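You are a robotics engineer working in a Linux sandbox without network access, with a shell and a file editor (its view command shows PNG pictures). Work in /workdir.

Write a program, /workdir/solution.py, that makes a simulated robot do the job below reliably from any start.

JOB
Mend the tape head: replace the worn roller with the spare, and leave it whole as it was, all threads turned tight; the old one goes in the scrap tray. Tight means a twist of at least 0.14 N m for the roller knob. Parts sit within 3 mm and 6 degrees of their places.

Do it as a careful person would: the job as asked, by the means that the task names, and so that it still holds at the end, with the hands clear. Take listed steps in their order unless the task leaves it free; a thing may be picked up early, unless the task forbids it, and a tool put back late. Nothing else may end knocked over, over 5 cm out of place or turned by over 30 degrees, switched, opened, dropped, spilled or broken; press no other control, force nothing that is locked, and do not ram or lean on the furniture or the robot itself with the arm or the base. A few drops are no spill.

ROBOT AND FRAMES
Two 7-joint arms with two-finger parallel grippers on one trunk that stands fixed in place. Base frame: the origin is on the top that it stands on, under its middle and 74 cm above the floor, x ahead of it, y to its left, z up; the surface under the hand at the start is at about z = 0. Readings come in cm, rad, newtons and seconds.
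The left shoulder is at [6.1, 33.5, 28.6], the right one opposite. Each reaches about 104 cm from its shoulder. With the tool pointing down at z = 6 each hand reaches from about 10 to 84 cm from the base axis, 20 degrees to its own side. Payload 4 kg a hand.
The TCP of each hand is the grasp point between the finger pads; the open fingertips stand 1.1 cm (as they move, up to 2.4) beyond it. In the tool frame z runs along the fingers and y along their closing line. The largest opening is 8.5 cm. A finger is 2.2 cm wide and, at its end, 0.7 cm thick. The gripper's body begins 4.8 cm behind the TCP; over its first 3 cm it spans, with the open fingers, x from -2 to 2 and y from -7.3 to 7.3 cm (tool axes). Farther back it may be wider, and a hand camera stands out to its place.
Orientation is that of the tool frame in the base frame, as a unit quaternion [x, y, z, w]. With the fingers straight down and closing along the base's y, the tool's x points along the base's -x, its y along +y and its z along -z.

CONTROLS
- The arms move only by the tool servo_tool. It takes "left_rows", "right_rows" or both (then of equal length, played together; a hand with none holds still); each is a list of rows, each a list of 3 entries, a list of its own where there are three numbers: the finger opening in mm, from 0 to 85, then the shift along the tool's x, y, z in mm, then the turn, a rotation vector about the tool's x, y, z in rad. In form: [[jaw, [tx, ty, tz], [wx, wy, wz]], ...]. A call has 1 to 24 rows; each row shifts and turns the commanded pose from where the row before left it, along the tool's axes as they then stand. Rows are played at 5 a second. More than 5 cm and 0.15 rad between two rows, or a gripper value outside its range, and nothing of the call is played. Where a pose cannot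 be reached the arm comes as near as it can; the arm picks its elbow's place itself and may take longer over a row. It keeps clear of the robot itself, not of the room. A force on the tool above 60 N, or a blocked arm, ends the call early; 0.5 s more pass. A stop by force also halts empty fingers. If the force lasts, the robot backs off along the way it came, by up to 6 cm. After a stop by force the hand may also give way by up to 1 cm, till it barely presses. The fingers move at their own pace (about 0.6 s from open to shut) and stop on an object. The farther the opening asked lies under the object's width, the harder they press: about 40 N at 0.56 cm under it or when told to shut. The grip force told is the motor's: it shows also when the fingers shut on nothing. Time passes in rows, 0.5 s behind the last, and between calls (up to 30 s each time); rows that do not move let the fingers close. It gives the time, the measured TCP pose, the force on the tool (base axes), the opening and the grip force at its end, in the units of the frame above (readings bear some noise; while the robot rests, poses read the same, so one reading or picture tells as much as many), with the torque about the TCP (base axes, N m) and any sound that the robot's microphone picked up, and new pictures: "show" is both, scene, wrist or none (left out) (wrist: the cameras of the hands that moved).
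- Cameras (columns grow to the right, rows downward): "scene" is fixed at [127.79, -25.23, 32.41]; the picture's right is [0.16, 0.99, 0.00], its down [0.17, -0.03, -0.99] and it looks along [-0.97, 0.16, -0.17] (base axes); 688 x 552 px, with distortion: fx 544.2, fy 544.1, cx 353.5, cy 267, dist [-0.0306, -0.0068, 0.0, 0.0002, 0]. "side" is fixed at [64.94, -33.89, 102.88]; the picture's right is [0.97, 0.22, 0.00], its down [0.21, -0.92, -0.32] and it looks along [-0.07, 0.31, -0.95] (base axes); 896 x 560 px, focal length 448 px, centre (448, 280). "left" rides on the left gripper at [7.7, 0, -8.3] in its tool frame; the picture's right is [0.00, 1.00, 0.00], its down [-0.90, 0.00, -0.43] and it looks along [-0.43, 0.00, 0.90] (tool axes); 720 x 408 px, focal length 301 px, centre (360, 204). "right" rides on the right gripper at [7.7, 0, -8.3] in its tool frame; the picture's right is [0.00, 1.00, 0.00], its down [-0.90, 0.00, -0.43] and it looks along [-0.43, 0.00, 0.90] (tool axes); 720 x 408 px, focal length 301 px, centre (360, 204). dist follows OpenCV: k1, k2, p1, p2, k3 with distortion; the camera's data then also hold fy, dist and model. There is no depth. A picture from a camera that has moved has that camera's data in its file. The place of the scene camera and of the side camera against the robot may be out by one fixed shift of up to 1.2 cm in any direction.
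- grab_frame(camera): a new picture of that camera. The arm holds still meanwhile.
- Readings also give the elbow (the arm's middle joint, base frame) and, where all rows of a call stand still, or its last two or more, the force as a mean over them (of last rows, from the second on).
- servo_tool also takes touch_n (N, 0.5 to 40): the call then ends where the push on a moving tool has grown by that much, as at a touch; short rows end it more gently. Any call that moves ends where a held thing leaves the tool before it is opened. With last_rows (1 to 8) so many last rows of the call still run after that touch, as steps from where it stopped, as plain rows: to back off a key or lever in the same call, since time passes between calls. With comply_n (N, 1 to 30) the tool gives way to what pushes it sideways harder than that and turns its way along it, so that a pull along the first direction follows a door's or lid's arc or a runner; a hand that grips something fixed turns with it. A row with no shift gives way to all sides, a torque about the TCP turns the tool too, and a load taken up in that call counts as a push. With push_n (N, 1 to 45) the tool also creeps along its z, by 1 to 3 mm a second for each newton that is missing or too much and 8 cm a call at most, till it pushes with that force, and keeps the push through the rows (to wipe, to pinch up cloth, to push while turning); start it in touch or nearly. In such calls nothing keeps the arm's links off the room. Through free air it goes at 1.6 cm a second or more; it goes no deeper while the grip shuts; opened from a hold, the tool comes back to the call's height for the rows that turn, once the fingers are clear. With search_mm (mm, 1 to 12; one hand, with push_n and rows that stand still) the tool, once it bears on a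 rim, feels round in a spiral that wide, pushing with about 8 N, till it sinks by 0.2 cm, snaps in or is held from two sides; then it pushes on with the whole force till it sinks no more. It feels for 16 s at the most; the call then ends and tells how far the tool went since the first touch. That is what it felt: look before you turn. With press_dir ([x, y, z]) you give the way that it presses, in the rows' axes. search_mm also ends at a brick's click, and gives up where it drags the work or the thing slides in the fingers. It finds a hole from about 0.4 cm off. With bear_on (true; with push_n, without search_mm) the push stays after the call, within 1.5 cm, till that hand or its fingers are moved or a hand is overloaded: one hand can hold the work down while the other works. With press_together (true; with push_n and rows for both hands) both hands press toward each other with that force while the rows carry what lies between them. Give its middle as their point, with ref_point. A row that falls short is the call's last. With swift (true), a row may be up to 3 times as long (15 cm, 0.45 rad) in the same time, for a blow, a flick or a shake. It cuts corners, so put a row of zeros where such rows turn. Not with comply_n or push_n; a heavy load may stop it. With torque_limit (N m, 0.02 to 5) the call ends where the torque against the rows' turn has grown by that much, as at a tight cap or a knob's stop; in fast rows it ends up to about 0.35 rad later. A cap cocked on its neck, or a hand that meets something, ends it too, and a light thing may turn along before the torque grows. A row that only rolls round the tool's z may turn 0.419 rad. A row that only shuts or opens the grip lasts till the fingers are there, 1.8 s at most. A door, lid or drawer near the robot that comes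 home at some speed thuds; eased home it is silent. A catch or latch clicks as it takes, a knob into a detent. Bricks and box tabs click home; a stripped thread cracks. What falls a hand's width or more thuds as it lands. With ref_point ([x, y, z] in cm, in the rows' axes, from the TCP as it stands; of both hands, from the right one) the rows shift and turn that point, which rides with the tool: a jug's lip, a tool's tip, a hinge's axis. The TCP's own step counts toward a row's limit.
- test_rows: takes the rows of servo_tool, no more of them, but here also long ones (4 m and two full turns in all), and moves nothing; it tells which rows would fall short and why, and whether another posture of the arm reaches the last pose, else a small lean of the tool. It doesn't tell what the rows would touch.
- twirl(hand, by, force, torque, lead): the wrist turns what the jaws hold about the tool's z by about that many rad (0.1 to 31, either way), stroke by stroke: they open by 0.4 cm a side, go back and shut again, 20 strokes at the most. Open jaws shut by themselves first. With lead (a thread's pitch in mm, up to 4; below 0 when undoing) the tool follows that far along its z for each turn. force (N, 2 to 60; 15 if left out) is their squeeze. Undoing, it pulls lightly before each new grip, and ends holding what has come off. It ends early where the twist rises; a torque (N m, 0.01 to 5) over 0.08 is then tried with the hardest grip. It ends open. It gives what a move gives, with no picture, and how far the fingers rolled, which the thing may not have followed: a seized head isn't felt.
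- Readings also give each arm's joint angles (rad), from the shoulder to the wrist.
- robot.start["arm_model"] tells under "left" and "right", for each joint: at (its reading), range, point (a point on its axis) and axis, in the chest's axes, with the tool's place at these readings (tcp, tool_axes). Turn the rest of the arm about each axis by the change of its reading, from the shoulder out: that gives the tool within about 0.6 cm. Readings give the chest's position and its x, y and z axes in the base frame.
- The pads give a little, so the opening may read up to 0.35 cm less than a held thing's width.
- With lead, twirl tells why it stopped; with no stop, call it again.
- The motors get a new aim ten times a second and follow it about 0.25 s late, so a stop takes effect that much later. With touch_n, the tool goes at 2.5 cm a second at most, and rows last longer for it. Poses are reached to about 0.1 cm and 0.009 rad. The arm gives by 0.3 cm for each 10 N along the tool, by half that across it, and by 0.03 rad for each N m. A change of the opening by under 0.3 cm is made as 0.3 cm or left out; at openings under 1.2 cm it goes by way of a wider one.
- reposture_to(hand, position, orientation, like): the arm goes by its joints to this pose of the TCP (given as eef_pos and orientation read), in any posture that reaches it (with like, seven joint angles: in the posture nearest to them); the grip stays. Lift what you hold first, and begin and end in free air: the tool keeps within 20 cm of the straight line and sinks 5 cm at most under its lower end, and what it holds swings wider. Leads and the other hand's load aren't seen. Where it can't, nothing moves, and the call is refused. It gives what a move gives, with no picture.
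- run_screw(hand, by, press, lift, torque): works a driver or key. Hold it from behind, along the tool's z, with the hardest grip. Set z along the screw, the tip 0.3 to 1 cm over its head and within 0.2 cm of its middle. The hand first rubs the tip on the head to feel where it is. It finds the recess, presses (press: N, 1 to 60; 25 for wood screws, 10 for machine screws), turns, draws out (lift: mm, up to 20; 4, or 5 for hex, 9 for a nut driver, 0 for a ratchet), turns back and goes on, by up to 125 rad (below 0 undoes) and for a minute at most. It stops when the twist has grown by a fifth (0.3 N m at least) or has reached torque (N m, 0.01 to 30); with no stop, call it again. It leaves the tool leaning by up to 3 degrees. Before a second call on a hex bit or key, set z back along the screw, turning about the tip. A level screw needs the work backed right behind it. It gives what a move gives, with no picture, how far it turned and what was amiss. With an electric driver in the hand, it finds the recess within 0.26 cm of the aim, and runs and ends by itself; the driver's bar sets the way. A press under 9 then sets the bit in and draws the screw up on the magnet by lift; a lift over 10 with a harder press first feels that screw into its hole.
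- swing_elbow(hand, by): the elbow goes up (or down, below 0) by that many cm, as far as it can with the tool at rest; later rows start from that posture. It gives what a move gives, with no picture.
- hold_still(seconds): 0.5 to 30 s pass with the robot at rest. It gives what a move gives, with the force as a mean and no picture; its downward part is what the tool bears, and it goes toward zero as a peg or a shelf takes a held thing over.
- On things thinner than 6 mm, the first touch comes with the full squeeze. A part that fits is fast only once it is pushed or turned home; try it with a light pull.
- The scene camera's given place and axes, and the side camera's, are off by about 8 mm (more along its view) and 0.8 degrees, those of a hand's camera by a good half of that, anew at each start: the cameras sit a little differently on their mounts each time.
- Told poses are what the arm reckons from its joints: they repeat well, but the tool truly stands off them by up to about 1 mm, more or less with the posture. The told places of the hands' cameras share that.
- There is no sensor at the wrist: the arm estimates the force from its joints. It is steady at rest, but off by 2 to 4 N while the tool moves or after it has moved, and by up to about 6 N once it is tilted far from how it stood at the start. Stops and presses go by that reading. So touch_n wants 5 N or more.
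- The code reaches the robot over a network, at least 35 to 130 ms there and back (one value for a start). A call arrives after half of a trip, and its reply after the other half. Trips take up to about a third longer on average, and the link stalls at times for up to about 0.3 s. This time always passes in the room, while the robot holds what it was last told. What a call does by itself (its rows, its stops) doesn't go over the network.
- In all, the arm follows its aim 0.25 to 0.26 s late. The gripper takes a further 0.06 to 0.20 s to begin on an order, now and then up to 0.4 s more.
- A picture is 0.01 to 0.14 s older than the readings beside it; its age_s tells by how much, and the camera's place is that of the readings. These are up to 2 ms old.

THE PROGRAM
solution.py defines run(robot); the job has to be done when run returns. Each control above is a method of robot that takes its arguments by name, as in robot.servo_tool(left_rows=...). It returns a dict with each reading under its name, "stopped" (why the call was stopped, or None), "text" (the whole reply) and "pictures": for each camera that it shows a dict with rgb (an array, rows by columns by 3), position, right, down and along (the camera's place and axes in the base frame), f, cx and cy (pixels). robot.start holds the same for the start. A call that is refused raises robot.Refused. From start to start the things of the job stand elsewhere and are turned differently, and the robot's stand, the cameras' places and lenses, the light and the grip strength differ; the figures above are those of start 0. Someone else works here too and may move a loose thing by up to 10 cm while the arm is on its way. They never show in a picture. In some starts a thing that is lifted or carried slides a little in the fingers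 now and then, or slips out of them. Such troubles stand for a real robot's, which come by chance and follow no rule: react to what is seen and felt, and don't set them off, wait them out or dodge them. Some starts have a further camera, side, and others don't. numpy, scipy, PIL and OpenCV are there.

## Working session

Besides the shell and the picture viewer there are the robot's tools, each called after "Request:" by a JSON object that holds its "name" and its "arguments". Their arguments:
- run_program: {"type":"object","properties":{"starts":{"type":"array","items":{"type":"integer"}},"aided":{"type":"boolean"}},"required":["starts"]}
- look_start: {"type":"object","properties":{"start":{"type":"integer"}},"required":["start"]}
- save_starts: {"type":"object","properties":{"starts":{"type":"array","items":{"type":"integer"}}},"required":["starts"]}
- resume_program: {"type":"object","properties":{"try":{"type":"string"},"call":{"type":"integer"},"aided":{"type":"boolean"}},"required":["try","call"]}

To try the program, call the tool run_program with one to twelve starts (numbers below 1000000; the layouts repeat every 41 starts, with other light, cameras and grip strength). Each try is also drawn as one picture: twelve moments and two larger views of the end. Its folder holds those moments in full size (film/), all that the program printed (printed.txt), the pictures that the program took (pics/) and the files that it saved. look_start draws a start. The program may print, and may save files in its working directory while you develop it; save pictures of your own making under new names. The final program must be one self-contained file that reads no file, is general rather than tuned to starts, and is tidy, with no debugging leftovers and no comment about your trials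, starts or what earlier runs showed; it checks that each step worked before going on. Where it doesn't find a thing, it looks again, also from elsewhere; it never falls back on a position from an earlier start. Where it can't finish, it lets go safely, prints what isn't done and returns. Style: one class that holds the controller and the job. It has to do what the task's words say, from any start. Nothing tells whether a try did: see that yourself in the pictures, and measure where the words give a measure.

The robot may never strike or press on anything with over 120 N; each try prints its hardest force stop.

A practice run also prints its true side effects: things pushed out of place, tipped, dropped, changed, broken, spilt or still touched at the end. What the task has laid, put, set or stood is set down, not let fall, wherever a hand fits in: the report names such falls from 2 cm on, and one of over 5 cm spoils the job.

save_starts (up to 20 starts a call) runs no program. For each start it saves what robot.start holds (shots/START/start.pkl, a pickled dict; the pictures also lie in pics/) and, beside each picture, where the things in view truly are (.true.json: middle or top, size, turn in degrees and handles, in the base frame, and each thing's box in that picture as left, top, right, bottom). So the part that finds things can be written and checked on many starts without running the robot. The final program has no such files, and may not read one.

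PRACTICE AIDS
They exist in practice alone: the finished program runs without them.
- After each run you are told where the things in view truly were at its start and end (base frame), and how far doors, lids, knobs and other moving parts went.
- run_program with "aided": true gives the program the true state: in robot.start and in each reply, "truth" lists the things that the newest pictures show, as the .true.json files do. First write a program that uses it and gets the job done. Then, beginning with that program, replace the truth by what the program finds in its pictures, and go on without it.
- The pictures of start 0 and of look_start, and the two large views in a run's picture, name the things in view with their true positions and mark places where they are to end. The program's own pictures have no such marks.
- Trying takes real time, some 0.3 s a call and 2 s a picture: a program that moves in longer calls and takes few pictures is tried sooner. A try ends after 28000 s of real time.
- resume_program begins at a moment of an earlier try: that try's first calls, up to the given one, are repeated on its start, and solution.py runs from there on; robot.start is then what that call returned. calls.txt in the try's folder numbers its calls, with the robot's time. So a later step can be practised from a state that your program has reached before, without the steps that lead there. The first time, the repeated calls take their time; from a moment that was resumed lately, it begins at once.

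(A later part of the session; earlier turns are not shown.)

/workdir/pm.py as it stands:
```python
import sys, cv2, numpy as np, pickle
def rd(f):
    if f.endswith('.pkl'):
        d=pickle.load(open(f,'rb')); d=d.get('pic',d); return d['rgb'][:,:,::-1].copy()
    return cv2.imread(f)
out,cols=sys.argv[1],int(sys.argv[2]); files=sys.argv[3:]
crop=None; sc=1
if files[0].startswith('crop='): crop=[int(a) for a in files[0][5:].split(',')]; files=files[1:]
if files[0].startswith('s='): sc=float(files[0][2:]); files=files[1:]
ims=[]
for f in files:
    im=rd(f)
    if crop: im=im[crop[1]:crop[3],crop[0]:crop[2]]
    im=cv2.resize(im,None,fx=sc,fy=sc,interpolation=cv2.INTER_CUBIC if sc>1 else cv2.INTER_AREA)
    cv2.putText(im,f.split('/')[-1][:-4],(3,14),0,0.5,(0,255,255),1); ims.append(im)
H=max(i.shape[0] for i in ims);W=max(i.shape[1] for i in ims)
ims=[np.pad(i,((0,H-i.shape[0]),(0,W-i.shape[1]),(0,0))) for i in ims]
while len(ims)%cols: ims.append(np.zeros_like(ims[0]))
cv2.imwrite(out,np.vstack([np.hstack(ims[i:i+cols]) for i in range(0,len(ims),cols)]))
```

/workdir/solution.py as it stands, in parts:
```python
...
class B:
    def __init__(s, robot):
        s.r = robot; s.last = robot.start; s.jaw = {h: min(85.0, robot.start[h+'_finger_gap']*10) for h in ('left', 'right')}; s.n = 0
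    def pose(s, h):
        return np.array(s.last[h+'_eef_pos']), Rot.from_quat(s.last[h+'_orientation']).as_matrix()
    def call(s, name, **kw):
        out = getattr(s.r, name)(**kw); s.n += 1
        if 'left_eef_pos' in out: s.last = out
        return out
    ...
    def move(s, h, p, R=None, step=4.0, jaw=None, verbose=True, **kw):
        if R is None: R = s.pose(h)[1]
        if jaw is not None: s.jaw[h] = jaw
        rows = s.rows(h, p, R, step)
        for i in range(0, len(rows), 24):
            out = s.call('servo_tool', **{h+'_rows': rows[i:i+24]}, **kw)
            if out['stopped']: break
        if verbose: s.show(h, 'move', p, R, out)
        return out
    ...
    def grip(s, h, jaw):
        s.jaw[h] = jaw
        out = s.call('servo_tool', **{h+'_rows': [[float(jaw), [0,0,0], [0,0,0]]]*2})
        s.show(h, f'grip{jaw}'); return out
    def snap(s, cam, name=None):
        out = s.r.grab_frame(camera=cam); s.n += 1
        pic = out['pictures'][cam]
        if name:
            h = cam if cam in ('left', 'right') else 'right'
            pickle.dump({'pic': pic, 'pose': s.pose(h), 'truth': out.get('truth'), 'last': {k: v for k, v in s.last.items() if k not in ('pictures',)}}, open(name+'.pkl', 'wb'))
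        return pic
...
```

```bash
cd /workdir && cut -c1-330 $(ls -d runs/* | tail -1)/printed.txt
```

```text
1 move left t 2.4 p [44.87 29.98 42.  ]  err [-0.13 -0.02  0.  ] [-0.002 -0.002  0.002] F [0.3, 2.1, -1.9] T [-0.19, 0.21, -0.03] gap 8.51 0.1 q [-0.255, 0.209, -0.433, 1.281, 0.086, 1.667, 2.979] stop: None
2 move right t 5.2 p [41.51 -9.08 15.12]  err [ 0.01 -0.08  0.12] [ 0.003  0.003 -0.001] F [-0.2, -0.3, 0.8] T [-0.02, 0.06, 0.16] gap 8.51 0.1 q [-0.124, 0.808, -1.206, 1.78, 0.822, 1.161, 2.295] stop: None
3 move right t 6.3 p [41.47 -9.04  9.41]  err [-0.03 -0.04 -0.09] [-0.001 -0.002 -0.001] F [-0.3, -0.4, -0.7] T [0.0, 0.18, 0.3] gap 4.52 0.0 q [-0.07, 0.88, -1.107, 1.85, 0.929, 1.04, 2.21] stop: None
4 move right t 7.9 p [41.47 -8.92  9.56]  err [-0.03  0.08  0.06] [-0.001 -0.004 -0.001] F [0.6, -0.3, -0.6] T [0.02, 0.15, -0.06] gap 4.52 0.0 q [-0.07, 0.876, -1.108, 1.848, 0.927, 1.042, 2.21] stop: None
5 move right t 8.7 p [41.59 -8.95  9.47]  err [ 0.09  0.05 -0.03] [ 0.001  0.004 -0.003] F [-0.1, -0.7, -0.7] T [0.04, 0.11, 0.02] gap 4.52 0.0 q [-0.073, 0.885, -1.11, 1.84, 0.922, 1.047, 2.222] stop: None
6 move right t 9.5 p [41.49 -9.04  9.46]  err [-0.01 -0.04 -0.04] [0.001 0.004 0.007] F [0.2, -0.4, -0.2] T [0.08, 0.2, 0.18] gap 4.52 0.0 q [-0.075, 0.883, -1.112, 1.845, 0.923, 1.045, 2.227] stop: None
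7 grip25 right t 11.1 p [41.47 -8.99  9.47]  F [0.1, -0.4, -0.1] T [0.16, 0.16, 0.19] gap 2.89 21.9 q [-0.073, 0.883, -1.114, 1.843, 0.923, 1.047, 2.229] stop: None
    gr [('roller knob', [41.5, -9.0, 7.8], 0.0, 0), ('worn roller', [41.5, -9.0, 4.3], 0.0, 0)]
8 twirl right t 53.2 p [41.49 -8.95  9.59]  F [0.8, 0.3, -0.2] T [-0.03, 0.27, -0.05] gap 4.29 0.0 q [0.281, 0.618, -0.466, 1.85, 0.391, 0.773, 0.41] stop: None
   TEXT: fingers rolled: -3.997 | strokes: 4
    tw0 [('roller knob', [41.5, -9.0, 7.8], -131.0, 0), ('worn roller', [41.5, -9.0, 4.3], 0.0, 0)]
9 twirl right t 78.5 p [41.51 -8.97  9.65]  F [1.7, -0.2, 1.1] T [0.11, 0.35, -0.06] gap 4.37 0.1 q [0.159, 0.665, -0.66, 1.85, 0.555, 0.82, 1.103] stop: None
   TEXT: fingers rolled: -3.997 | strokes: 3
    tw1 [('roller knob', [41.5, -9.0, 7.9], 99.0, 0), ('worn roller', [41.5, -9.0, 4.3], 0.0, 0)]
10 twirl right t 103.9 p [41.48 -8.96  9.77]  F [0.7, 0.0, 0.0] T [0.17, 0.24, 0.06] gap 4.37 0.1 q [0.04, 0.733, -0.857, 1.855, 0.716, 0.885, 1.798] stop: None
   TEXT: fingers rolled: -3.997 | strokes: 3
    tw2 [('roller knob', [41.5, -9.0, 7.9], -32.0, 0), ('worn roller', [41.5, -9.0, 4.3], 0.0, 0)]
11 twirl right t 125.9 p [41.47 -8.99  9.86]  F [1.6, 0.2, -0.2] T [-0.1, 0.32, 0.07] gap 4.37 0.1 q [-0.059, 0.833, -1.052, 1.852, 0.864, 0.99, 2.508] stop: None
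   TEXT: fingers rolled: -3.997 | strokes: 2
    tw3 [('roller knob', [41.5, -9.0, 8.0], -163.0, 0), ('worn roller', [41.5, -9.0, 4.3], 0.0, 0)]
12 twirl right t 160.1 p [41.49 -8.97  9.99]  F [0.2, 1.0, 0.0] T [-0.09, 0.3, 0.13] gap 4.37 0.1 q [0.267, 0.6, -0.457, 1.861, 0.349, 0.752, 0.682] stop: None
   TEXT: fingers rolled: -3.997 | strokes: 3
    tw4 [('roller knob', [41.5, -9.0, 8.1], 67.0, 0), ('worn roller', [41.5, -9.0, 4.3], 0.0, 0)]
13 twirl right t 184.9 p [41.43 -8.94 10.09]  F [0.9, 0.2, 0.4] T [0.06, 0.18, 0.15] gap 4.37 0.1 q [0.129, 0.663, -0.681, 1.845, 0.531, 0.826, 1.354] stop: None
   TEXT: fingers rolled: -3.997 | strokes: 3
    tw5 [('roller knob', [41.5, -9.0, 8.1], -63.0, 0), ('worn roller', [41.5, -9.0, 4.3], 0.0, 0)]
14 twirl right t 210.3 p [41.46 -8.97 10.2 ]  F [0.2, 0.0, -0.2] T [-0.04, 0.22, 0.04] gap 4.33 0.0 q [0.026, 0.745, -0.887, 1.834, 0.714, 0.925, 2.023] stop: None
   TEXT: fingers rolled: -3.997 | strokes: 3
    tw6 [('roller knob', [41.5, -9.0, 8.2], 168.0, 0), ('worn roller', [41.5, -9.0, 4.3], 0.0, 0)]
15 twirl right t 232.5 p [41.46 -8.96 10.31]  F [0.6, 0.5, 0.8] T [0.01, 0.3, 0.05] gap 4.33 0.1 q [-0.054, 0.843, -1.077, 1.833, 0.874, 1.038, 2.719] stop: None
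   TEXT: fingers rolled: -3.997 | strokes: 2
    tw7 [('roller knob', [41.5, -9.0, 8.3], 38.0, 0), ('worn roller', [41.5, -9.0, 4.3], 0.0, 0)]
16 twirl right t 266.8 p [41.47 -8.99 10.41]  F [0.5, 0.1, 0.4] T [0.1, 0.24, 0.08] gap 4.22 0.1 q [0.265, 0.6, -0.489, 1.852, 0.403, 0.785, 0.845] stop: None
   TEXT: fingers rolled: -3.997 | strokes: 3
    tw8 [('roller knob', [41.5, -9.0, 8.3], -92.0, 0), ('worn roller', [41.5, -9.0, 4.3], 0.0, 0)]
17 twirl right t 276.0 p [41.43 -8.91 10.96]  F [0.5, 0.3, 0.7] T [-0.09, 0.06, 0.22] gap 2.81 39.9 q [-0.091, 0.885, -1.175, 1.836, 0.941, 1.103, 2.986] stop: it has come off its thread and is still held
   TEXT: fingers rolled: -2.618 | strokes: 2 | stopped: it has come off its thread and is still held
    tw9 [('roller knob', [41.5, -9.0, 8.9], 58.0, 1), ('worn roller', [41.5, -9.0, 4.3], 0.0, 0)]
18 move right t 277.9 p [41.46 -8.92 14.04]  err [ 0.03 -0.01  0.08] [0. 0. 0.] F [0.0, -0.5, 0.1] T [0.06, 0.02, -0.09] gap 2.81 20.6 q [-0.129, 0.881, -1.281, 1.799, 0.927, 1.206, 2.991] stop: None
    up [('roller knob', [41.5, -9.0, 11.9], 58.0, 1), ('worn roller', [41.5, -9.0, 4.3], 0.0, 0)]
20 move right t 279.9 p [41.47 -8.94 16.96]  err [ 0.04 -0.03  0.  ] [ 0.003 -0.     0.   ] F [-0.2, 0.6, 0.8] T [-0.2, 0.05, 0.07] gap 2.81 20.9 q [-0.157, 0.885, -1.379, 1.759, 0.918, 1.306, 2.99] stop: None
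    up2 [('roller knob', [41.5, -9.0, 14.8], 58.0, 1), ('worn roller', [41.5, -9.0, 4.3], 0.0, 0)]
21 move right t 282.6 p [ 44.98 -22.02  12.  ]  err [-0.02 -0.02  0.  ] [-0.002 -0.002  0.   ] F [1.1, -0.4, -0.7] T [0.15, 0.46, 0.06] gap 2.81 20.8 q [-0.407, 0.75, -1.07, 1.899, 0.798, 0.995, 2.11] stop: None
    c1 [('roller knob', [44.9, -22.1, 9.9], -16.0, 1), ('worn roller', [41.5, -9.0, 4.3], 0.0, 0)]
22 move right t 283.9 p [ 44.94 -21.98   3.97]  err [-0.06  0.02 -0.03] [-0.002  0.     0.002] F [1.7, -0.3, 0.4] T [0.12, 0.29, 0.06] gap 2.81 20.8 q [-0.319, 0.881, -0.925, 1.969, 0.991, 0.833, 1.962] stop: None
23 move right t 286.2 p [ 45.02 -21.89   2.97]  err [0.02 0.11 1.47] [-0.002 -0.002  0.002] F [1.1, -0.1, 0.9] T [0.2, 0.45, 0.09] gap 2.81 21.0 q [-0.305, 0.899, -0.904, 1.97, 1.014, 0.812, 1.944] stop: stopped in row 9 (right hand): the force on the tool changed by as much as was asked; the commanded pose now lies on the row's
    c2 [('roller knob', [45.0, -22.0, 0.9], -16.0, 1), ('worn roller', [41.5, -9.0, 4.3], 0.0, 0)]
24 grip50 right t 287.7 p [ 44.99 -21.99   2.96]  F [1.3, -0.2, 0.2] T [0.19, 0.4, 0.08] gap 5.05 0.1 q [-0.307, 0.899, -0.902, 1.972, 1.016, 0.812, 1.946] stop: None
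    c3 [('roller knob', [45.0, -22.0, 0.9], -16.0, 0), ('worn roller', [41.5, -9.0, 4.3], 0.0, 0)]
25 move right t 288.8 p [ 45.05 -22.02   9.06]  err [ 0.05 -0.02  0.06] [ 0.008  0.004 -0.008] F [0.8, 0.4, -0.1] T [-0.05, 0.22, 0.17] gap 5.05 0.0 q [-0.386, 0.803, -1.026, 1.927, 0.86, 0.934, 2.061] stop: None
    c4 [('roller knob', [45.0, -22.0, 0.9], -16.0, 0), ('worn roller', [41.5, -9.0, 4.3], 0.0, 0)]
26 move right t 290.3 p [41.36 -8.91 12.86]  err [-0.14  0.09 -0.14] [-0.004 -0.002  0.   ] F [0.9, 1.4, 1.8] T [-0.17, 0.16, 0.0] gap 6.04 0.1 q [-0.045, 0.756, -1.038, 1.812, 0.761, 1.035, 1.845] stop: None
    r1 [('roller knob', [45.0, -22.0, 0.9], -16.0, 0), ('worn roller', [41.5, -9.0, 4.3], 0.0, 0)]
27 move right t 291.2 p [41.56 -9.02  8.99]  err [ 0.06 -0.02 -0.01] [0.    0.002 0.002] F [0.2, -0.1, 0.6] T [0.12, 0.14, 0.23] gap 6.04 0.0 q [-0.016, 0.815, -0.974, 1.85, 0.831, 0.951, 1.799] stop: None
    r2 [('roller knob', [45.0, -22.0, 0.9], -16.0, 0), ('worn roller', [41.5, -9.0, 4.3], 0.0, 0)]
28 move right t 292.7 p [41.47 -9.01  5.54]  err [-0.03 -0.01  0.04] [0.    0.    0.002] F [0.8, -0.1, 1.3] T [0.08, 0.0, 0.39] gap 6.04 0.0 q [0.019, 0.866, -0.911, 1.88, 0.901, 0.874, 1.745] stop: None
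    r3 [('roller knob', [45.0, -22.0, 0.9], -16.0, 0), ('worn roller', [41.5, -9.0, 4.3], 0.0, 0)]
29 grip37 right t 294.2 p [41.47 -9.01  5.57]  F [0.5, -0.5, 0.9] T [0.04, 0.03, 0.39] gap 3.99 15.2 q [0.019, 0.864, -0.911, 1.88, 0.901, 0.874, 1.745] stop: None
    r4 [('roller knob', [45.0, -22.0, 0.9], -16.0, 0), ('worn roller', [41.5, -9.0, 4.3], 0.0, 0)]
30 move right t 295.9 p [41.51 -9.    7.58]  err [0.04 0.01 0.01] [0. 0. 0.] F [0.5, 0.8, 0.3] T [-0.02, 0.04, 0.06] gap 3.99 15.5 q [-0.009, 0.841, -0.963, 1.866, 0.873, 0.925, 1.766] stop: None
    r50 [('roller knob', [45.0, -22.0, 0.9], -16.0, 0), ('worn roller', [41.5, -9.1, 6.3], 0.0, 0)]
31 move right t 297.5 p [41.5  -9.01  9.51]  err [-0.01 -0.01 -0.07] [0. 0. 0.] F [0.0, -0.5, -0.4] T [0.04, -0.02, -0.12] gap 3.99 15.3 q [-0.026, 0.812, -0.995, 1.848, 0.833, 0.965, 1.796] stop: None
    r51 [('roller knob', [45.0, -22.0, 0.9], -16.0, 0), ('worn roller', [41.5, -9.0, 8.3], 0.0, 0)]
32 move right t 299.0 p [41.53 -9.04 11.54]  err [ 0.03 -0.03  0.03] [0. 0. 0.] F [1.0, 0.7, -0.3] T [-0.09, 0.19, -0.06] gap 3.99 15.7 q [-0.045, 0.782, -1.028, 1.826, 0.792, 1.011, 1.827] stop: None
    r52 [('roller knob', [45.0, -22.0, 0.9], -16.0, 0), ('worn roller', [41.5, -9.1, 10.3], 0.0, 0)]
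33 move right t 300.5 p [41.57 -8.99 13.52]  err [ 0.04  0.05 -0.02] [0. 0. 0.] F [1.2, -0.3, -0.7] T [0.04, 0.33, 0.02] gap 3.99 15.5 q [-0.061, 0.754, -1.058, 1.801, 0.756, 1.052, 1.857] stop: None
    r53 [('roller knob', [45.0, -22.0, 0.9], -16.0, 0), ('worn roller', [41.6, -9.0, 12.2], 0.0, 0)]
34 move right t 302.4 p [19.65  0.93 14.06]  err [-0.15 -0.07  0.06] [ 0.    -0.002  0.   ] F [0.8, -0.2, 0.0] T [0.02, 0.26, 0.13] gap 3.99 15.8 q [0.464, 0.606, -1.049, 1.997, 0.665, 0.93, 1.281] stop: None
    t1 [('roller knob', [45.0, -22.0, 0.9], -16.0, 0), ('worn roller', [19.7, 0.9, 12.8], 0.0, 0)]
35 move right t 303.7 p [19.82  1.12  5.9 ]  err [ 0.02  0.12 -0.1 ] [0.    0.    0.002] F [0.5, 0.0, -0.6] T [-0.01, 0.2, -0.02] gap 3.99 15.1 q [0.599, 0.74, -0.855, 2.077, 0.867, 0.73, 1.119] stop: None
36 move right t 305.9 p [19.82  1.02  4.15]  err [0.02 0.02 1.15] [0.    0.    0.002] F [0.4, -0.6, 1.0] T [0.03, 0.18, 0.16] gap 3.99 15.5 q [0.627, 0.768, -0.808, 2.094, 0.92, 0.684, 1.077] stop: stopped in row 8 (right hand): the force on the tool changed by as much as was asked; the commanded pose now lies on the row's line,
    t2 [('roller knob', [45.0, -22.0, 0.9], -16.0, 0), ('worn roller', [19.9, 1.0, 2.9], 0.0, 0)]
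37 grip55 right t 307.4 p [19.82  1.02  4.15]  F [0.5, -0.5, 0.8] T [0.03, 0.17, 0.17] gap 5.51 0.1 q [0.627, 0.77, -0.81, 2.094, 0.92, 0.684, 1.079] stop: None
38 move right t 308.6 p [19.82  0.86 13.99]  err [ 0.02 -0.14 -0.01] [0.002 0.    0.002] F [1.4, 1.0, 0.6] T [-0.18, 0.3, -0.01] gap 5.51 0.1 q [0.461, 0.602, -1.042, 2.0, 0.66, 0.922, 1.292] stop: None
    t3 [('roller knob', [45.0, -22.0, 0.9], -16.0, 0), ('worn roller', [19.9, 1.0, 2.9], 0.0, 0)]
39 move right t 311.3 p [41.43 -9.02 13.95]  err [-0.07 -0.02 -0.05] [ 0.     0.    -0.006] F [-0.1, -0.1, 0.4] T [0.04, 0.14, 0.09] gap 5.51 0.0 q [-0.054, 0.731, -1.037, 1.799, 0.726, 1.045, 1.873] stop: None
    a1 [('roller knob', [45.0, -22.0, 0.9], -16.0, 0), ('worn roller', [19.9, 1.0, 2.9], 0.0, 0)]
40 move right t 312.9 p [41.55 -8.97 10.55]  err [0.05 0.03 0.05] [0.002 0.    0.002] F [0.7, 0.0, 0.0] T [-0.03, 0.28, 0.22] gap 5.51 0.1 q [-0.023, 0.782, -0.983, 1.836, 0.787, 0.972, 1.836] stop: None
    a2 [('roller knob', [45.0, -22.0, 0.9], -16.0, 0), ('worn roller', [19.9, 1.0, 2.9], 0.0, 0)]
41 move right t 314.6 p [43.5  -9.02 12.  ]  err [ 0.   -0.02  0.  ] [-0.005  0.003 -0.005] F [0.9, 1.2, 0.7] T [-0.01, 0.31, -0.08] gap 5.51 0.1 q [0.407, 0.508, -0.541, 2.18, 1.374, 0.637, 1.082] stop: None
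    a3 [('roller knob', [45.0, -22.0, 0.9], -16.0, 0), ('worn roller', [19.9, 1.0, 2.9], 0.0, 0)]
42 move right t 316.8 p [ 59.87 -21.14  12.  ]  err [0.07 0.06 0.  ] [0.008 0.004 0.006] F [0.6, -0.7, 0.7] T [0.02, 0.11, 0.18] gap 5.51 0.1 q [-0.276, 0.993, -1.033, 1.358, 0.846, 1.258, 2.349] stop: None
    s1 [('roller knob', [45.0, -22.0, 0.9], -16.0, 0), ('worn roller', [19.9, 1.0, 2.9], 0.0, 0)]
43 move right t 317.9 p [ 59.84 -21.23   7.94]  err [ 0.04 -0.03 -0.06] [-0.008  0.    -0.002] F [0.4, -0.1, 1.4] T [0.03, 0.27, 0.17] gap 5.51 0.0 q [-0.258, 1.037, -0.983, 1.4, 0.892, 1.182, 2.304] stop: None
    s2 [('roller knob', [45.0, -22.0, 0.9], -16.0, 0), ('worn roller', [19.9, 1.0, 2.9], 0.0, 0)]
```

```bash
cd /workdir && R=runs/005_start0; python3 pm.py v/a.png 4 crop=250,110,470,370 s=2 $R/{gr,tw8,tw9,up2,c1,c4,r2,r4,a1,a2,a3,s2}.pkl
```

```text
(no output)
```

View /workdir/v/a.png

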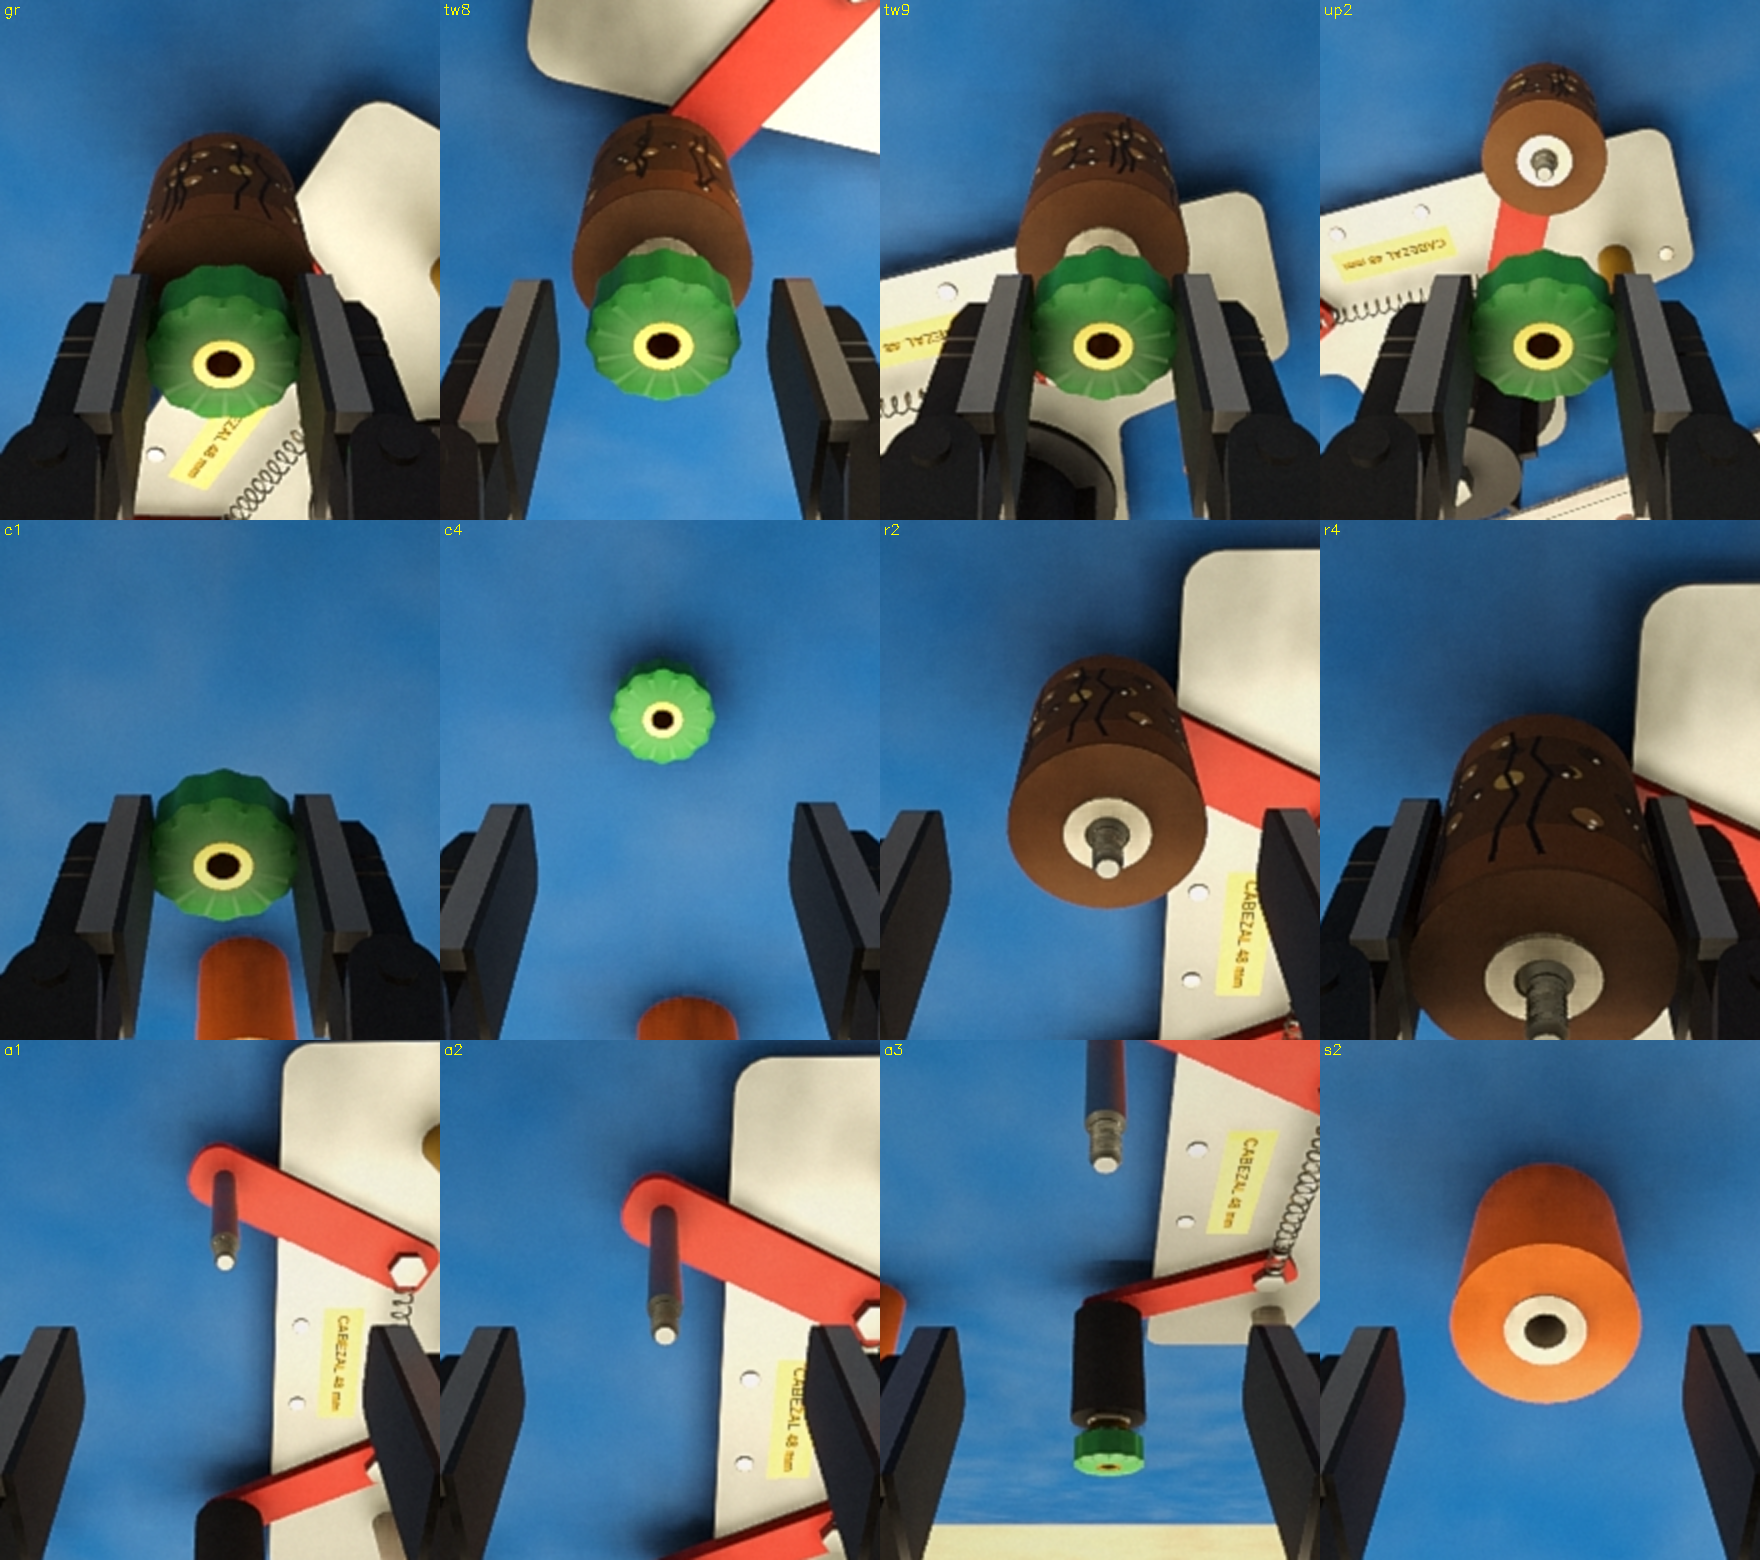

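```bash
cd /workdir && cat > dev/base.py <<'E'
import numpy as np, cv2, pickle, json
from scipy.spatial.transform import Rotation as Rot

def down(yaw, tilt=0.0):
    R0 = np.diag([-1.0, 1.0, -1.0])
    return Rot.from_euler('z', yaw).as_matrix() @ Rot.from_euler('y', -tilt).as_matrix() @ R0

class B:
    def __init__(s, robot):
        s.r = robot; s.last = robot.start; s.n = 0
        if 'left_eef_pos' not in s.last: s.last = robot.hold_still(seconds=0.5)
        s.jaw = {h: min(85.0, s.last[h+'_finger_gap']*10) for h in ('left', 'right')}
        s.cmd = {h: s.pose(h) for h in ('left', 'right')}
    def pose(s, h):
        return np.array(s.last[h+'_eef_pos']), Rot.from_quat(s.last[h+'_orientation']).as_matrix()
    def call(s, name, **kw):
        out = getattr(s.r, name)(**kw); s.n += 1
        if 'left_eef_pos' in out: s.last = out
        return out
    def sync(s, h): s.cmd[h] = s.pose(h)
    def rows(s, h, p, R, step=4.0, rstep=0.13):
        p0, R0 = s.cmd[h]
        p = np.array(p, float)
        w = Rot.from_matrix(R0.T @ R).as_rotvec()
        n = max(1, int(np.ceil(max(np.linalg.norm(p-p0)/step, np.linalg.norm(w)/rstep))))
        return [[float(s.jaw[h]), ((R0 @ Rot.from_rotvec(w*i/n).as_matrix()).T @ (p-p0)/n*10).tolist(), (w/n).tolist()] for i in range(n)]
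    def move(s, h, p, R=None, step=4.0, jaw=None, v=True, **kw):
        if R is None: R = s.cmd[h][1]
        if jaw is not None: s.jaw[h] = jaw
        rows = s.rows(h, p, R, step)
        s.cmd[h] = (np.array(p, float), R)
        for i in range(0, len(rows), 24):
            out = s.call('servo_tool', **{h+'_rows': rows[i:i+24]}, **kw)
            if out['stopped']: s.sync(h); break
        if v: s.show(h, 'mv', p, R)
        return out
    def show(s, h, tag, p=None, R=None):
        o = s.last; q, Q = s.pose(h)
        e = '' if p is None else f"e{np.round(q-p,2).tolist()}{np.round(Rot.from_matrix(Q@R.T).as_rotvec(),3).tolist()}"
        print(f"{s.n} {tag} t{o['t']} {q.tolist()} {e} F{o[h+'_wrist_force']} Tz{o[h+'_torque'][2]} g{o[h+'_finger_gap']}/{o[h+'_finger_force']} q7 {o[h+'_joint angles'][6]} {(o['stopped'] or '')[:70]}".replace(', ', ','))
    def extra(s, out):
        print('   TEXT:', ' | '.join(l for l in out['text'].split('\n') if not l.startswith(('left_', 'right_', 'chest', 't:'))))
    def grip(s, h, jaw):
        s.jaw[h] = jaw
        out = s.call('servo_tool', **{h+'_rows': [[float(jaw), [0,0,0], [0,0,0]]]*2})
        s.show(h, f'grip{jaw}'); return out
    def kn(s, h, tag, names=('roller knob', 'worn roller', 'spare')):
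        o = s.r.grab_frame(camera=h)
        pickle.dump({'pic': o['pictures'][h], 'pose': s.pose(h if h in ('left', 'right') else 'right'), 'truth': o.get('truth')}, open(tag+'.pkl', 'wb'))
        print('   ', tag, [(t['name'][:9], t['centre'], t['yaw'], t['tilt']) for t in o.get('truth', []) if t['name'] in names and 'centre' in t and abs(t['centre'][0]-58.5) > .2])
E
cat > dev/e3.py <<'E'
def run(robot):
    b = B(robot); h = 'right'
    w = np.array([41.5, -9.0, 0])
    b.move(h, [59.8,-21.2,3.9], down(0), step=1.5)
    b.grip(h, 35); b.kn(h, 'sg')
    b.move(h, [59.8,-21.2,13.5]);
    b.move(h, w+[0.15,0,13.5]); b.kn(h, 's1')
    b.move(h, w+[0.15,0,12.3]);
    b.move(h, w+[0.15,0,9], step=0.3, touch_n=6); b.kn(h, 's2')
    b.move(h, w+[0.15,0,5], step=0.3, touch_n=6); b.kn(h, 's3')
    b.grip(h, 55); b.kn(h, 's4')
    b.move(h, w+[0,0,13])
    b.move(h, [45,-22,12], down(1.0))
    b.move(h, [45,-22,2.7], step=2, jaw=45)
    b.grip(h, 24); b.kn(h, 'kg')
    b.move(h, [45,-22,12])
    b.move(h, w+[0,0,12], down(1.0)); b.kn(h, 'k1')
    b.move(h, w+[0,0,11])
    b.move(h, w+[0,0,9], step=0.1, touch_n=5); b.kn(h, 'k2')
    for k in range(2):
        o = b.call('servo_tool', right_rows=[[24.0, [0,0,0], [0,0,0.2]]]*12, push_n=4); b.sync(h); b.show(h, 'push'); b.extra(o); b.kn(h, f'p{k}')
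    for k in range(4):
        o = b.call('twirl', hand=h, by=15.0, lead=1.0, force=15, torque=0.2); b.sync(h); b.show(h, 'twirl'); b.extra(o); b.kn(h, f'tw{k}')
        if o['stopped']: break
E
cat dev/base.py dev/e3.py > solution.py
```

```text
(no output)
```

Request:
{"name": "resume_program", "arguments": {"try": "005_start0", "call": 75, "aided": true}}

```text
start 0: the program ran to its end; ended at 513 s after 34 calls; force stops 0; side effects: none; picture: runs/006_start0/film.png
truly, at the start (base frame, cm): spare middle [59.8, -21.2, 2.5], turned 30.0 degrees; wiping roller middle [58.5, -9.0, 4.3], turned 0.0 degrees; roller knob middle [41.5, -9.0, 7.8], turned 0.0 degrees; roller knob middle [58.5, -9.0, 7.8], turned 0.0 degrees; worn roller middle [41.5, -9.0, 4.3], turned 0.0 degrees; scrap tray top [19.8, 1.0, 0.4], turned 29.0 degrees; tape head leaflet middle [53.6, 25.3, 13.3], turned 11.0 degrees; scrap tray middle [19.8, 1.0, 1.5], turned 29.0 degrees
truly, at the end (base frame, cm): spare middle [41.6, -9.0, 4.3], turned 36.0 degrees; wiping roller middle [58.5, -9.0, 4.3], turned 0.0 degrees; roller knob middle [41.5, -9.0, 7.8], turned -14.0 degrees; roller knob middle [58.5, -9.0, 7.8], turned 0.0 degrees; worn roller middle [19.9, 1.0, 2.9], turned 0.0 degrees; scrap tray top [19.8, 1.0, 0.4], turned 29.0 degrees; scrap tray middle [19.8, 1.0, 1.5], turned 29.0 degrees; tape head leaflet middle [53.6, 25.3, 13.3], turned 11.0 degrees
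Tz0.18 g4.48/0.0 q7 2.81 
12 grip24 t337.8 [45.05,-22.11,2.68]  F[1.0,0.2,-0.2] Tz0.17 g2.81/23.2 q7 2.81 
    kg [('spare', [41.6, -9.0, 4.3], 36.0, 0), ('roller kn', [45.1, -22.1, 0.9], -18.0, 0), ('worn roll', [19.9, 1.0, 2.9], 0.0, 0)]
13 mv t339.9 [45.02,-22.07,11.91] e[0.02,-0.07,-0.09][-0.001,0.002,-0.001] F[0.0,-0.1,0.5] Tz0.25 g2.81/23.6 q7 2.941 
14 mv t341.3 [41.51,-9.06,11.96] e[0.01,-0.06,-0.04][-0.004,0.003,-0.001] F[0.6,-0.5,-0.9] Tz0.12 g2.81/23.6 q7 2.686 
    k1 [('spare', [41.6, -9.0, 4.3], 36.0, 0), ('roller kn', [41.6, -9.0, 10.1], -18.0, 0), ('worn roll', [19.9, 1.0, 2.9], 0.0, 0)]
15 mv t342.2 [41.53,-9.0,10.9] e[0.03,0.0,-0.1][-0.0,0.004,-0.001] F[0.2,0.4,0.5] Tz0.07 g2.81/23.7 q7 2.676 
16 mv t344.9 [41.44,-9.05,10.19] e[-0.06,-0.05,1.19][-0.002,0.004,-0.001] F[-0.9,0.8,0.9] Tz0.19 g2.81/23.1 q7 2.656 stopped in row 10 (right hand): the force on the tool changed by as mu
    k2 [('spare', [41.6, -9.0, 4.3], 36.0, 0), ('roller kn', [41.5, -9.0, 8.4], -18.0, 0), ('worn roll', [19.9, 1.0, 2.9], 0.0, 0)]
17 push t349.1 [41.47,-8.87,10.13]  F[-0.2,2.9,3.1] Tz0.2 g2.81/23.3 q7 0.672 
   TEXT: right joints allow a turn about the tool's z of: [5.236, -2.967]
    p0 [('spare', [41.6, -9.0, 4.3], 36.0, 0), ('roller kn', [41.5, -9.0, 8.3], -155.0, 0), ('worn roll', [19.9, 1.0, 2.9], 0.0, 0)]
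18 push t353.5 [41.54,-9.03,10.08]  F[-0.1,0.9,4.4] Tz0.15 g2.81/23.1 q7 -1.222 
   TEXT: right joints allow a turn about the tool's z of: [2.793, -5.411]
    p1 [('spare', [41.6, -9.0, 4.3], 36.0, 0), ('roller kn', [41.5, -9.0, 8.3], 67.0, 0), ('worn roll', [19.9, 1.0, 2.9], 0.0, 0)]
19 twirl t415.3 [41.49,-9.05,9.97]  F[0.0,0.0,1.3] Tz-0.03 g4.22/0.0 q7 -3.049 
   TEXT: fingers rolled: 14.992 | strokes: 6
    tw0 [('spare', [41.6, -9.0, 4.3], 36.0, 0), ('roller kn', [41.5, -9.0, 8.0], -72.0, 0), ('worn roll', [19.9, 1.0, 2.9], 0.0, 0)]
20 twirl t487.3 [41.45,-9.02,9.83]  F[0.9,-0.2,1.6] Tz0.16 g4.22/0.1 q7 -2.428 
   TEXT: fingers rolled: 14.992 | strokes: 6
    tw1 [('spare', [41.6, -9.0, 4.3], 36.0, 0), ('roller kn', [41.5, -9.0, 7.8], 148.0, 0), ('worn roll', [19.9, 1.0, 2.9], 0.0, 0)]
21 twirl t513.1 [41.48,-9.03,9.79]  F[1.1,0.3,0.7] Tz-0.02 g4.22/0.1 q7 -1.333 the twist at the wrist rose to the torque asked for
   TEXT: fingers rolled: 2.723 | strokes: 3 | stopped: the twist at the wrist rose to the torque asked for
    tw2 [('spare', [41.6, -9.0, 4.3], 36.0, 0), ('roller kn', [41.5, -9.0, 7.8], -14.0, 0), ('worn roll', [19.9, 1.0, 2.9], 0.0, 0)]
```

```bash
cd /workdir && cut -c1-330 $(ls -d runs/* | tail -1)/printed.txt | head -22
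```

```text
1 mv t319.0 [59.79,-21.23,3.94] e[-0.01,-0.03,0.04][-0.004,-0.002,-0.002] F[-0.5,-0.1,0.9] Tz0.12 g5.51/0.1 q7 2.265 
2 grip35 t320.4 [59.77,-21.22,3.94]  F[-0.3,0.1,1.0] Tz0.09 g3.99/26.0 q7 2.265 
    sg [('spare', [59.8, -21.3, 2.5], 30.0, 0), ('roller kn', [45.0, -22.0, 0.9], -16.0, 0), ('worn roll', [19.9, 1.0, 2.9], 0.0, 0)]
3 mv t322.2 [59.75,-21.19,13.54] e[-0.05,0.01,0.04][-0.002,-0.006,-0.002] F[0.2,-0.7,-0.5] Tz0.03 g3.99/23.5 q7 2.344 
4 mv t324.0 [41.59,-9.04,13.46] e[-0.06,-0.04,-0.04][-0.004,-0.008,0.0] F[0.4,-0.7,-0.5] Tz-0.04 g3.95/22.8 q7 1.829 
    s1 [('spare', [41.6, -9.1, 10.5], 36.0, 1), ('roller kn', [45.0, -22.0, 0.9], -16.0, 0), ('worn roll', [19.9, 1.0, 2.9], 0.0, 0)]
5 mv t324.9 [41.55,-8.98,12.22] e[-0.1,0.02,-0.08][-0.002,-0.004,0.0] F[-0.5,0.6,0.1] Tz0.22 g3.95/22.9 q7 1.815 
6 mv t327.9 [41.6,-8.95,8.93] e[-0.05,0.05,-0.07][-0.002,-0.004,0.0] F[-1.7,1.4,2.1] Tz0.16 g3.95/23.1 q7 1.772 
    s2 [('spare', [41.6, -9.0, 5.9], 36.0, 0), ('roller kn', [45.0, -22.0, 0.9], -16.0, 0), ('worn roll', [19.9, 1.0, 2.9], 0.0, 0)]
7 mv t330.2 [41.6,-8.98,7.3] e[-0.05,0.02,2.3][0.0,-0.006,-0.002] F[-1.2,0.6,0.6] Tz0.24 g3.95/22.8 q7 1.744 stopped in row 8 (right hand): the force on the tool changed by as muc
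    s3 [('spare', [41.6, -9.0, 4.3], 36.0, 0), ('roller kn', [45.0, -22.0, 0.9], -16.0, 0), ('worn roll', [19.9, 1.0, 2.9], 0.0, 0)]
8 grip55 t331.5 [41.7,-9.0,7.28]  F[-0.6,0.1,0.1] Tz0.12 g5.47/0.0 q7 1.745 
    s4 [('spare', [41.6, -9.0, 4.3], 36.0, 0), ('roller kn', [45.0, -22.0, 0.9], -16.0, 0), ('worn roll', [19.9, 1.0, 2.9], 0.0, 0)]
9 mv t332.8 [41.59,-9.09,13.04] e[0.09,-0.09,0.04][0.0,0.0,0.0] F[0.2,-0.1,-0.2] Tz0.09 g5.47/0.1 q7 1.831 
10 mv t335.0 [45.14,-22.06,11.94] e[0.14,-0.06,-0.06][-0.0,0.004,0.002] F[0.8,0.3,-0.2] Tz0.01 g5.47/0.0 q7 2.941 
11 mv t336.6 [45.05,-22.09,2.64] e[0.05,-0.09,-0.06][-0.0,0.004,0.002] F[1.0,0.4,0.3] Tz0.18 g4.48/0.0 q7 2.81 
12 grip24 t337.8 [45.05,-22.11,2.68]  F[1.0,0.2,-0.2] Tz0.17 g2.81/23.2 q7 2.81 
    kg [('spare', [41.6, -9.0, 4.3], 36.0, 0), ('roller kn', [45.1, -22.1, 0.9], -18.0, 0), ('worn roll', [19.9, 1.0, 2.9], 0.0, 0)]
13 mv t339.9 [45.02,-22.07,11.91] e[0.02,-0.07,-0.09][-0.001,0.002,-0.001] F[0.0,-0.1,0.5] Tz0.25 g2.81/23.6 q7 2.941 
14 mv t341.3 [41.51,-9.06,11.96] e[0.01,-0.06,-0.04][-0.004,0.003,-0.001] F[0.6,-0.5,-0.9] Tz0.12 g2.81/23.6 q7 2.686 
    k1 [('spare', [41.6, -9.0, 4.3], 36.0, 0), ('roller kn', [41.6, -9.0, 10.1], -18.0, 0), ('worn roll', [19.9, 1.0, 2.9], 0.0, 0)]
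15 mv t342.2 [41.53,-9.0,10.9] e[0.03,0.0,-0.1][-0.0,0.004,-0.001] F[0.2,0.4,0.5] Tz0.07 g2.81/23.7 q7 2.676 
```

```bash
cd /workdir && tail -3 runs/006_start0/calls.txt && cat > dev/e4.py <<'E'
def run(robot):
    b = B(robot); h = 'right'
    def yaw():
        o = robot.grab_frame(camera=h)
        return [(t['yaw'], t['centre'][2]) for t in o['truth'] if t['name'] == 'roller knob' and t['centre'][0] < 50]
    def still(tag):
        o = b.call('hold_still', seconds=1.0)
        Q = b.pose(h)[1]
        print(tag, 'handyaw %.1f' % np.degrees(np.arctan2(-Q[1,0], -Q[0,0])), 'T', o['right_torque'], 'F', o['right_wrist_force'], 'g', o['right_finger_gap'], o['right_finger_force'], yaw())
    def roll(a, n=1, **kw):
        o = b.call('servo_tool', right_rows=[[b.jaw[h], [0,0,0], [0,0,a/n]]]*n, **kw)
        if 'sound' in o['text'] or o['stopped']: b.extra(o)
    b.jaw[h] = 42.0
    still('open'); roll(-0.6, 3); still('back'); roll(0.1); still('fwd'); roll(0.05); still('fwd')
    b.grip(h, 0); still('shut')
    for k in range(24):
        roll(0.04); still(f'+{k}')
E
cat dev/base.py dev/e4.py > solution.py
```

```text
107 487.4 s grab_frame
108 513.1 s twirl
109 513.2 s grab_frame
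```

Request:
{"name": "resume_program", "arguments": {"try": "006_start0", "call": 108, "aided": true}}

```text
start 0: the program ran to its end; ended at 458 s after 86 calls; force stops 0; side effects: none; picture: runs/007_start0/film.png
truly, at the start (base frame, cm): spare middle [59.8, -21.2, 2.5], turned 30.0 degrees; wiping roller middle [58.5, -9.0, 4.3], turned 0.0 degrees; roller knob middle [41.5, -9.0, 7.8], turned 0.0 degrees; roller knob middle [58.5, -9.0, 7.8], turned 0.0 degrees; worn roller middle [41.5, -9.0, 4.3], turned 0.0 degrees; scrap tray top [19.8, 1.0, 0.4], turned 29.0 degrees; tape head leaflet middle [53.6, 25.3, 13.3], turned 11.0 degrees; scrap tray middle [19.8, 1.0, 1.5], turned 29.0 degrees
truly, at the end (base frame, cm): spare middle [41.6, -9.0, 4.3], turned -11.0 degrees; wiping roller middle [58.5, -9.0, 4.3], turned 0.0 degrees; roller knob middle [45.0, -22.0, 0.9], turned -16.0 degrees; roller knob middle [58.5, -9.0, 7.8], turned 0.0 degrees; worn roller middle [19.9, 1.0, 2.9], turned 0.0 degrees; scrap tray top [19.8, 1.0, 0.4], turned 29.0 degrees; scrap tray middle [19.8, 1.0, 1.5], turned 29.0 degrees; tape head leaflet middle [53.6, 25.3, 13.3], turned 11.0 degrees
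7, -0.04] F [1.2, 0.0, -0.5] g 1.22 0.1 [(-16.0, 0.9)]
back handyaw 165.8 T [0.19, 0.25, 0.06] F [0.4, -0.8, 0.7] g 4.22 0.0 [(-16.0, 0.9)]
fwd handyaw 160.1 T [0.07, 0.22, 0.05] F [0.1, 0.0, 0.0] g 4.22 0.0 [(-16.0, 0.9)]
fwd handyaw 157.0 T [-0.02, 0.16, 0.02] F [0.7, 0.3, -0.5] g 4.22 0.0 [(-16.0, 0.9)]
8 grip0 t396.3 [41.55,-9.04,9.25]  F[1.5,1.7,-0.3] Tz0.06 g0.57/40.1 q7 -0.991 
shut handyaw 157.0 T [0.16, 0.28, 0.04] F [1.8, 2.2, -0.3] g 0.57 39.9 [(-16.0, 0.9)]
+0 handyaw 155.0 T [-0.04, 0.06, 0.09] F [0.3, 0.3, 0.1] g 0.57 39.2 [(-16.0, 0.9)]
+1 handyaw 152.9 T [0.05, 0.21, 0.22] F [0.5, -0.2, 0.0] g 0.57 40.1 [(-16.0, 0.9)]
+2 handyaw 150.5 T [-0.01, 0.16, 0.02] F [0.8, 0.3, 0.3] g 0.57 39.5 [(-16.0, 0.9)]
+3 handyaw 148.2 T [0.02, 0.18, 0.14] F [0.4, 0.5, 0.0] g 0.57 39.8 [(-16.0, 0.9)]
+4 handyaw 145.9 T [-0.05, 0.18, 0.16] F [1.3, 0.0, 0.5] g 0.57 39.9 [(-16.0, 0.9)]
+5 handyaw 143.6 T [-0.03, 0.15, 0.22] F [0.9, -0.5, 0.6] g 0.57 39.7 [(-16.0, 0.9)]
+6 handyaw 141.4 T [-0.05, 0.25, 0.08] F [-0.2, 0.4, 1.2] g 0.57 39.7 [(-16.0, 0.9)]
+7 handyaw 139.0 T [0.12, 0.07, 0.07] F [0.3, -0.5, 0.8] g 0.57 39.6 [(-16.0, 0.9)]
+8 handyaw 136.8 T [0.2, 0.24, 0.2] F [0.3, -0.4, 0.6] g 0.53 39.5 [(-16.0, 0.9)]
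+9 handyaw 134.6 T [0.02, 0.17, 0.18] F [0.5, -0.2, 0.5] g 0.53 39.7 [(-16.0, 0.9)]
+10 handyaw 132.1 T [0.3, 0.45, 0.21] F [0.8, -0.5, 0.9] g 0.57 39.6 [(-16.0, 0.9)]
+11 handyaw 129.9 T [0.13, 0.23, 0.14] F [0.7, 0.0, 0.4] g 0.57 39.6 [(-16.0, 0.9)]
+12 handyaw 127.8 T [0.1, 0.23, 0.28] F [0.6, -0.3, 0.2] g 0.57 39.9 [(-16.0, 0.9)]
+13 handyaw 125.5 T [0.14, 0.35, 0.21] F [0.9, -0.4, 0.4] g 0.57 40.2 [(-16.0, 0.9)]
+14 handyaw 123.3 T [0.24, 0.23, 0.25] F [0.7, -0.3, 0.6] g 0.57 40.0 [(-16.0, 0.9)]
+15 handyaw 120.7 T [0.24, 0.13, 0.14] F [0.9, -1.3, 0.9] g 0.57 40.0 [(-16.0, 0.9)]
+16 handyaw 118.5 T [0.22, 0.06, 0.25] F [0.3, -0.8, 1.0] g 0.57 39.7 [(-16.0, 0.9)]
+17 handyaw 116.2 T [0.05, -0.05, 0.0] F [0.2, -0.2, 0.9] g 0.57 39.8 [(-16.0, 0.9)]
+18 handyaw 114.0 T [0.26, 0.0, 0.18] F [0.4, -1.2, 0.7] g 0.57 39.1 [(-16.0, 0.9)]
+19 handyaw 111.8 T [0.23, 0.31, 0.17] F [0.0, -2.7, 1.0] g 0.57 39.6 [(-16.0, 0.9)]
+20 handyaw 109.1 T [-0.06, 0.2, -0.03] F [-0.1, -2.7, 0.4] g 0.57 39.9 [(-16.0, 0.9)]
+21 handyaw 106.8 T [0.02, 0.23, 0.14] F [0.2, -0.2, 0.3] g 0.53 39.5 [(-16.0, 0.9)]
+22 handyaw 104.7 T [0.07, 0.13, 0.38] F [0.1, 0.3, 0.3] g 0.53 40.0 [(-16.0, 0.9)]
+23 handyaw 102.5 T [0.04, 0.31, 0.35] F [0.3, -2.2, 1.1] g 0.57 39.4 [(-16.0, 0.9)]
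```

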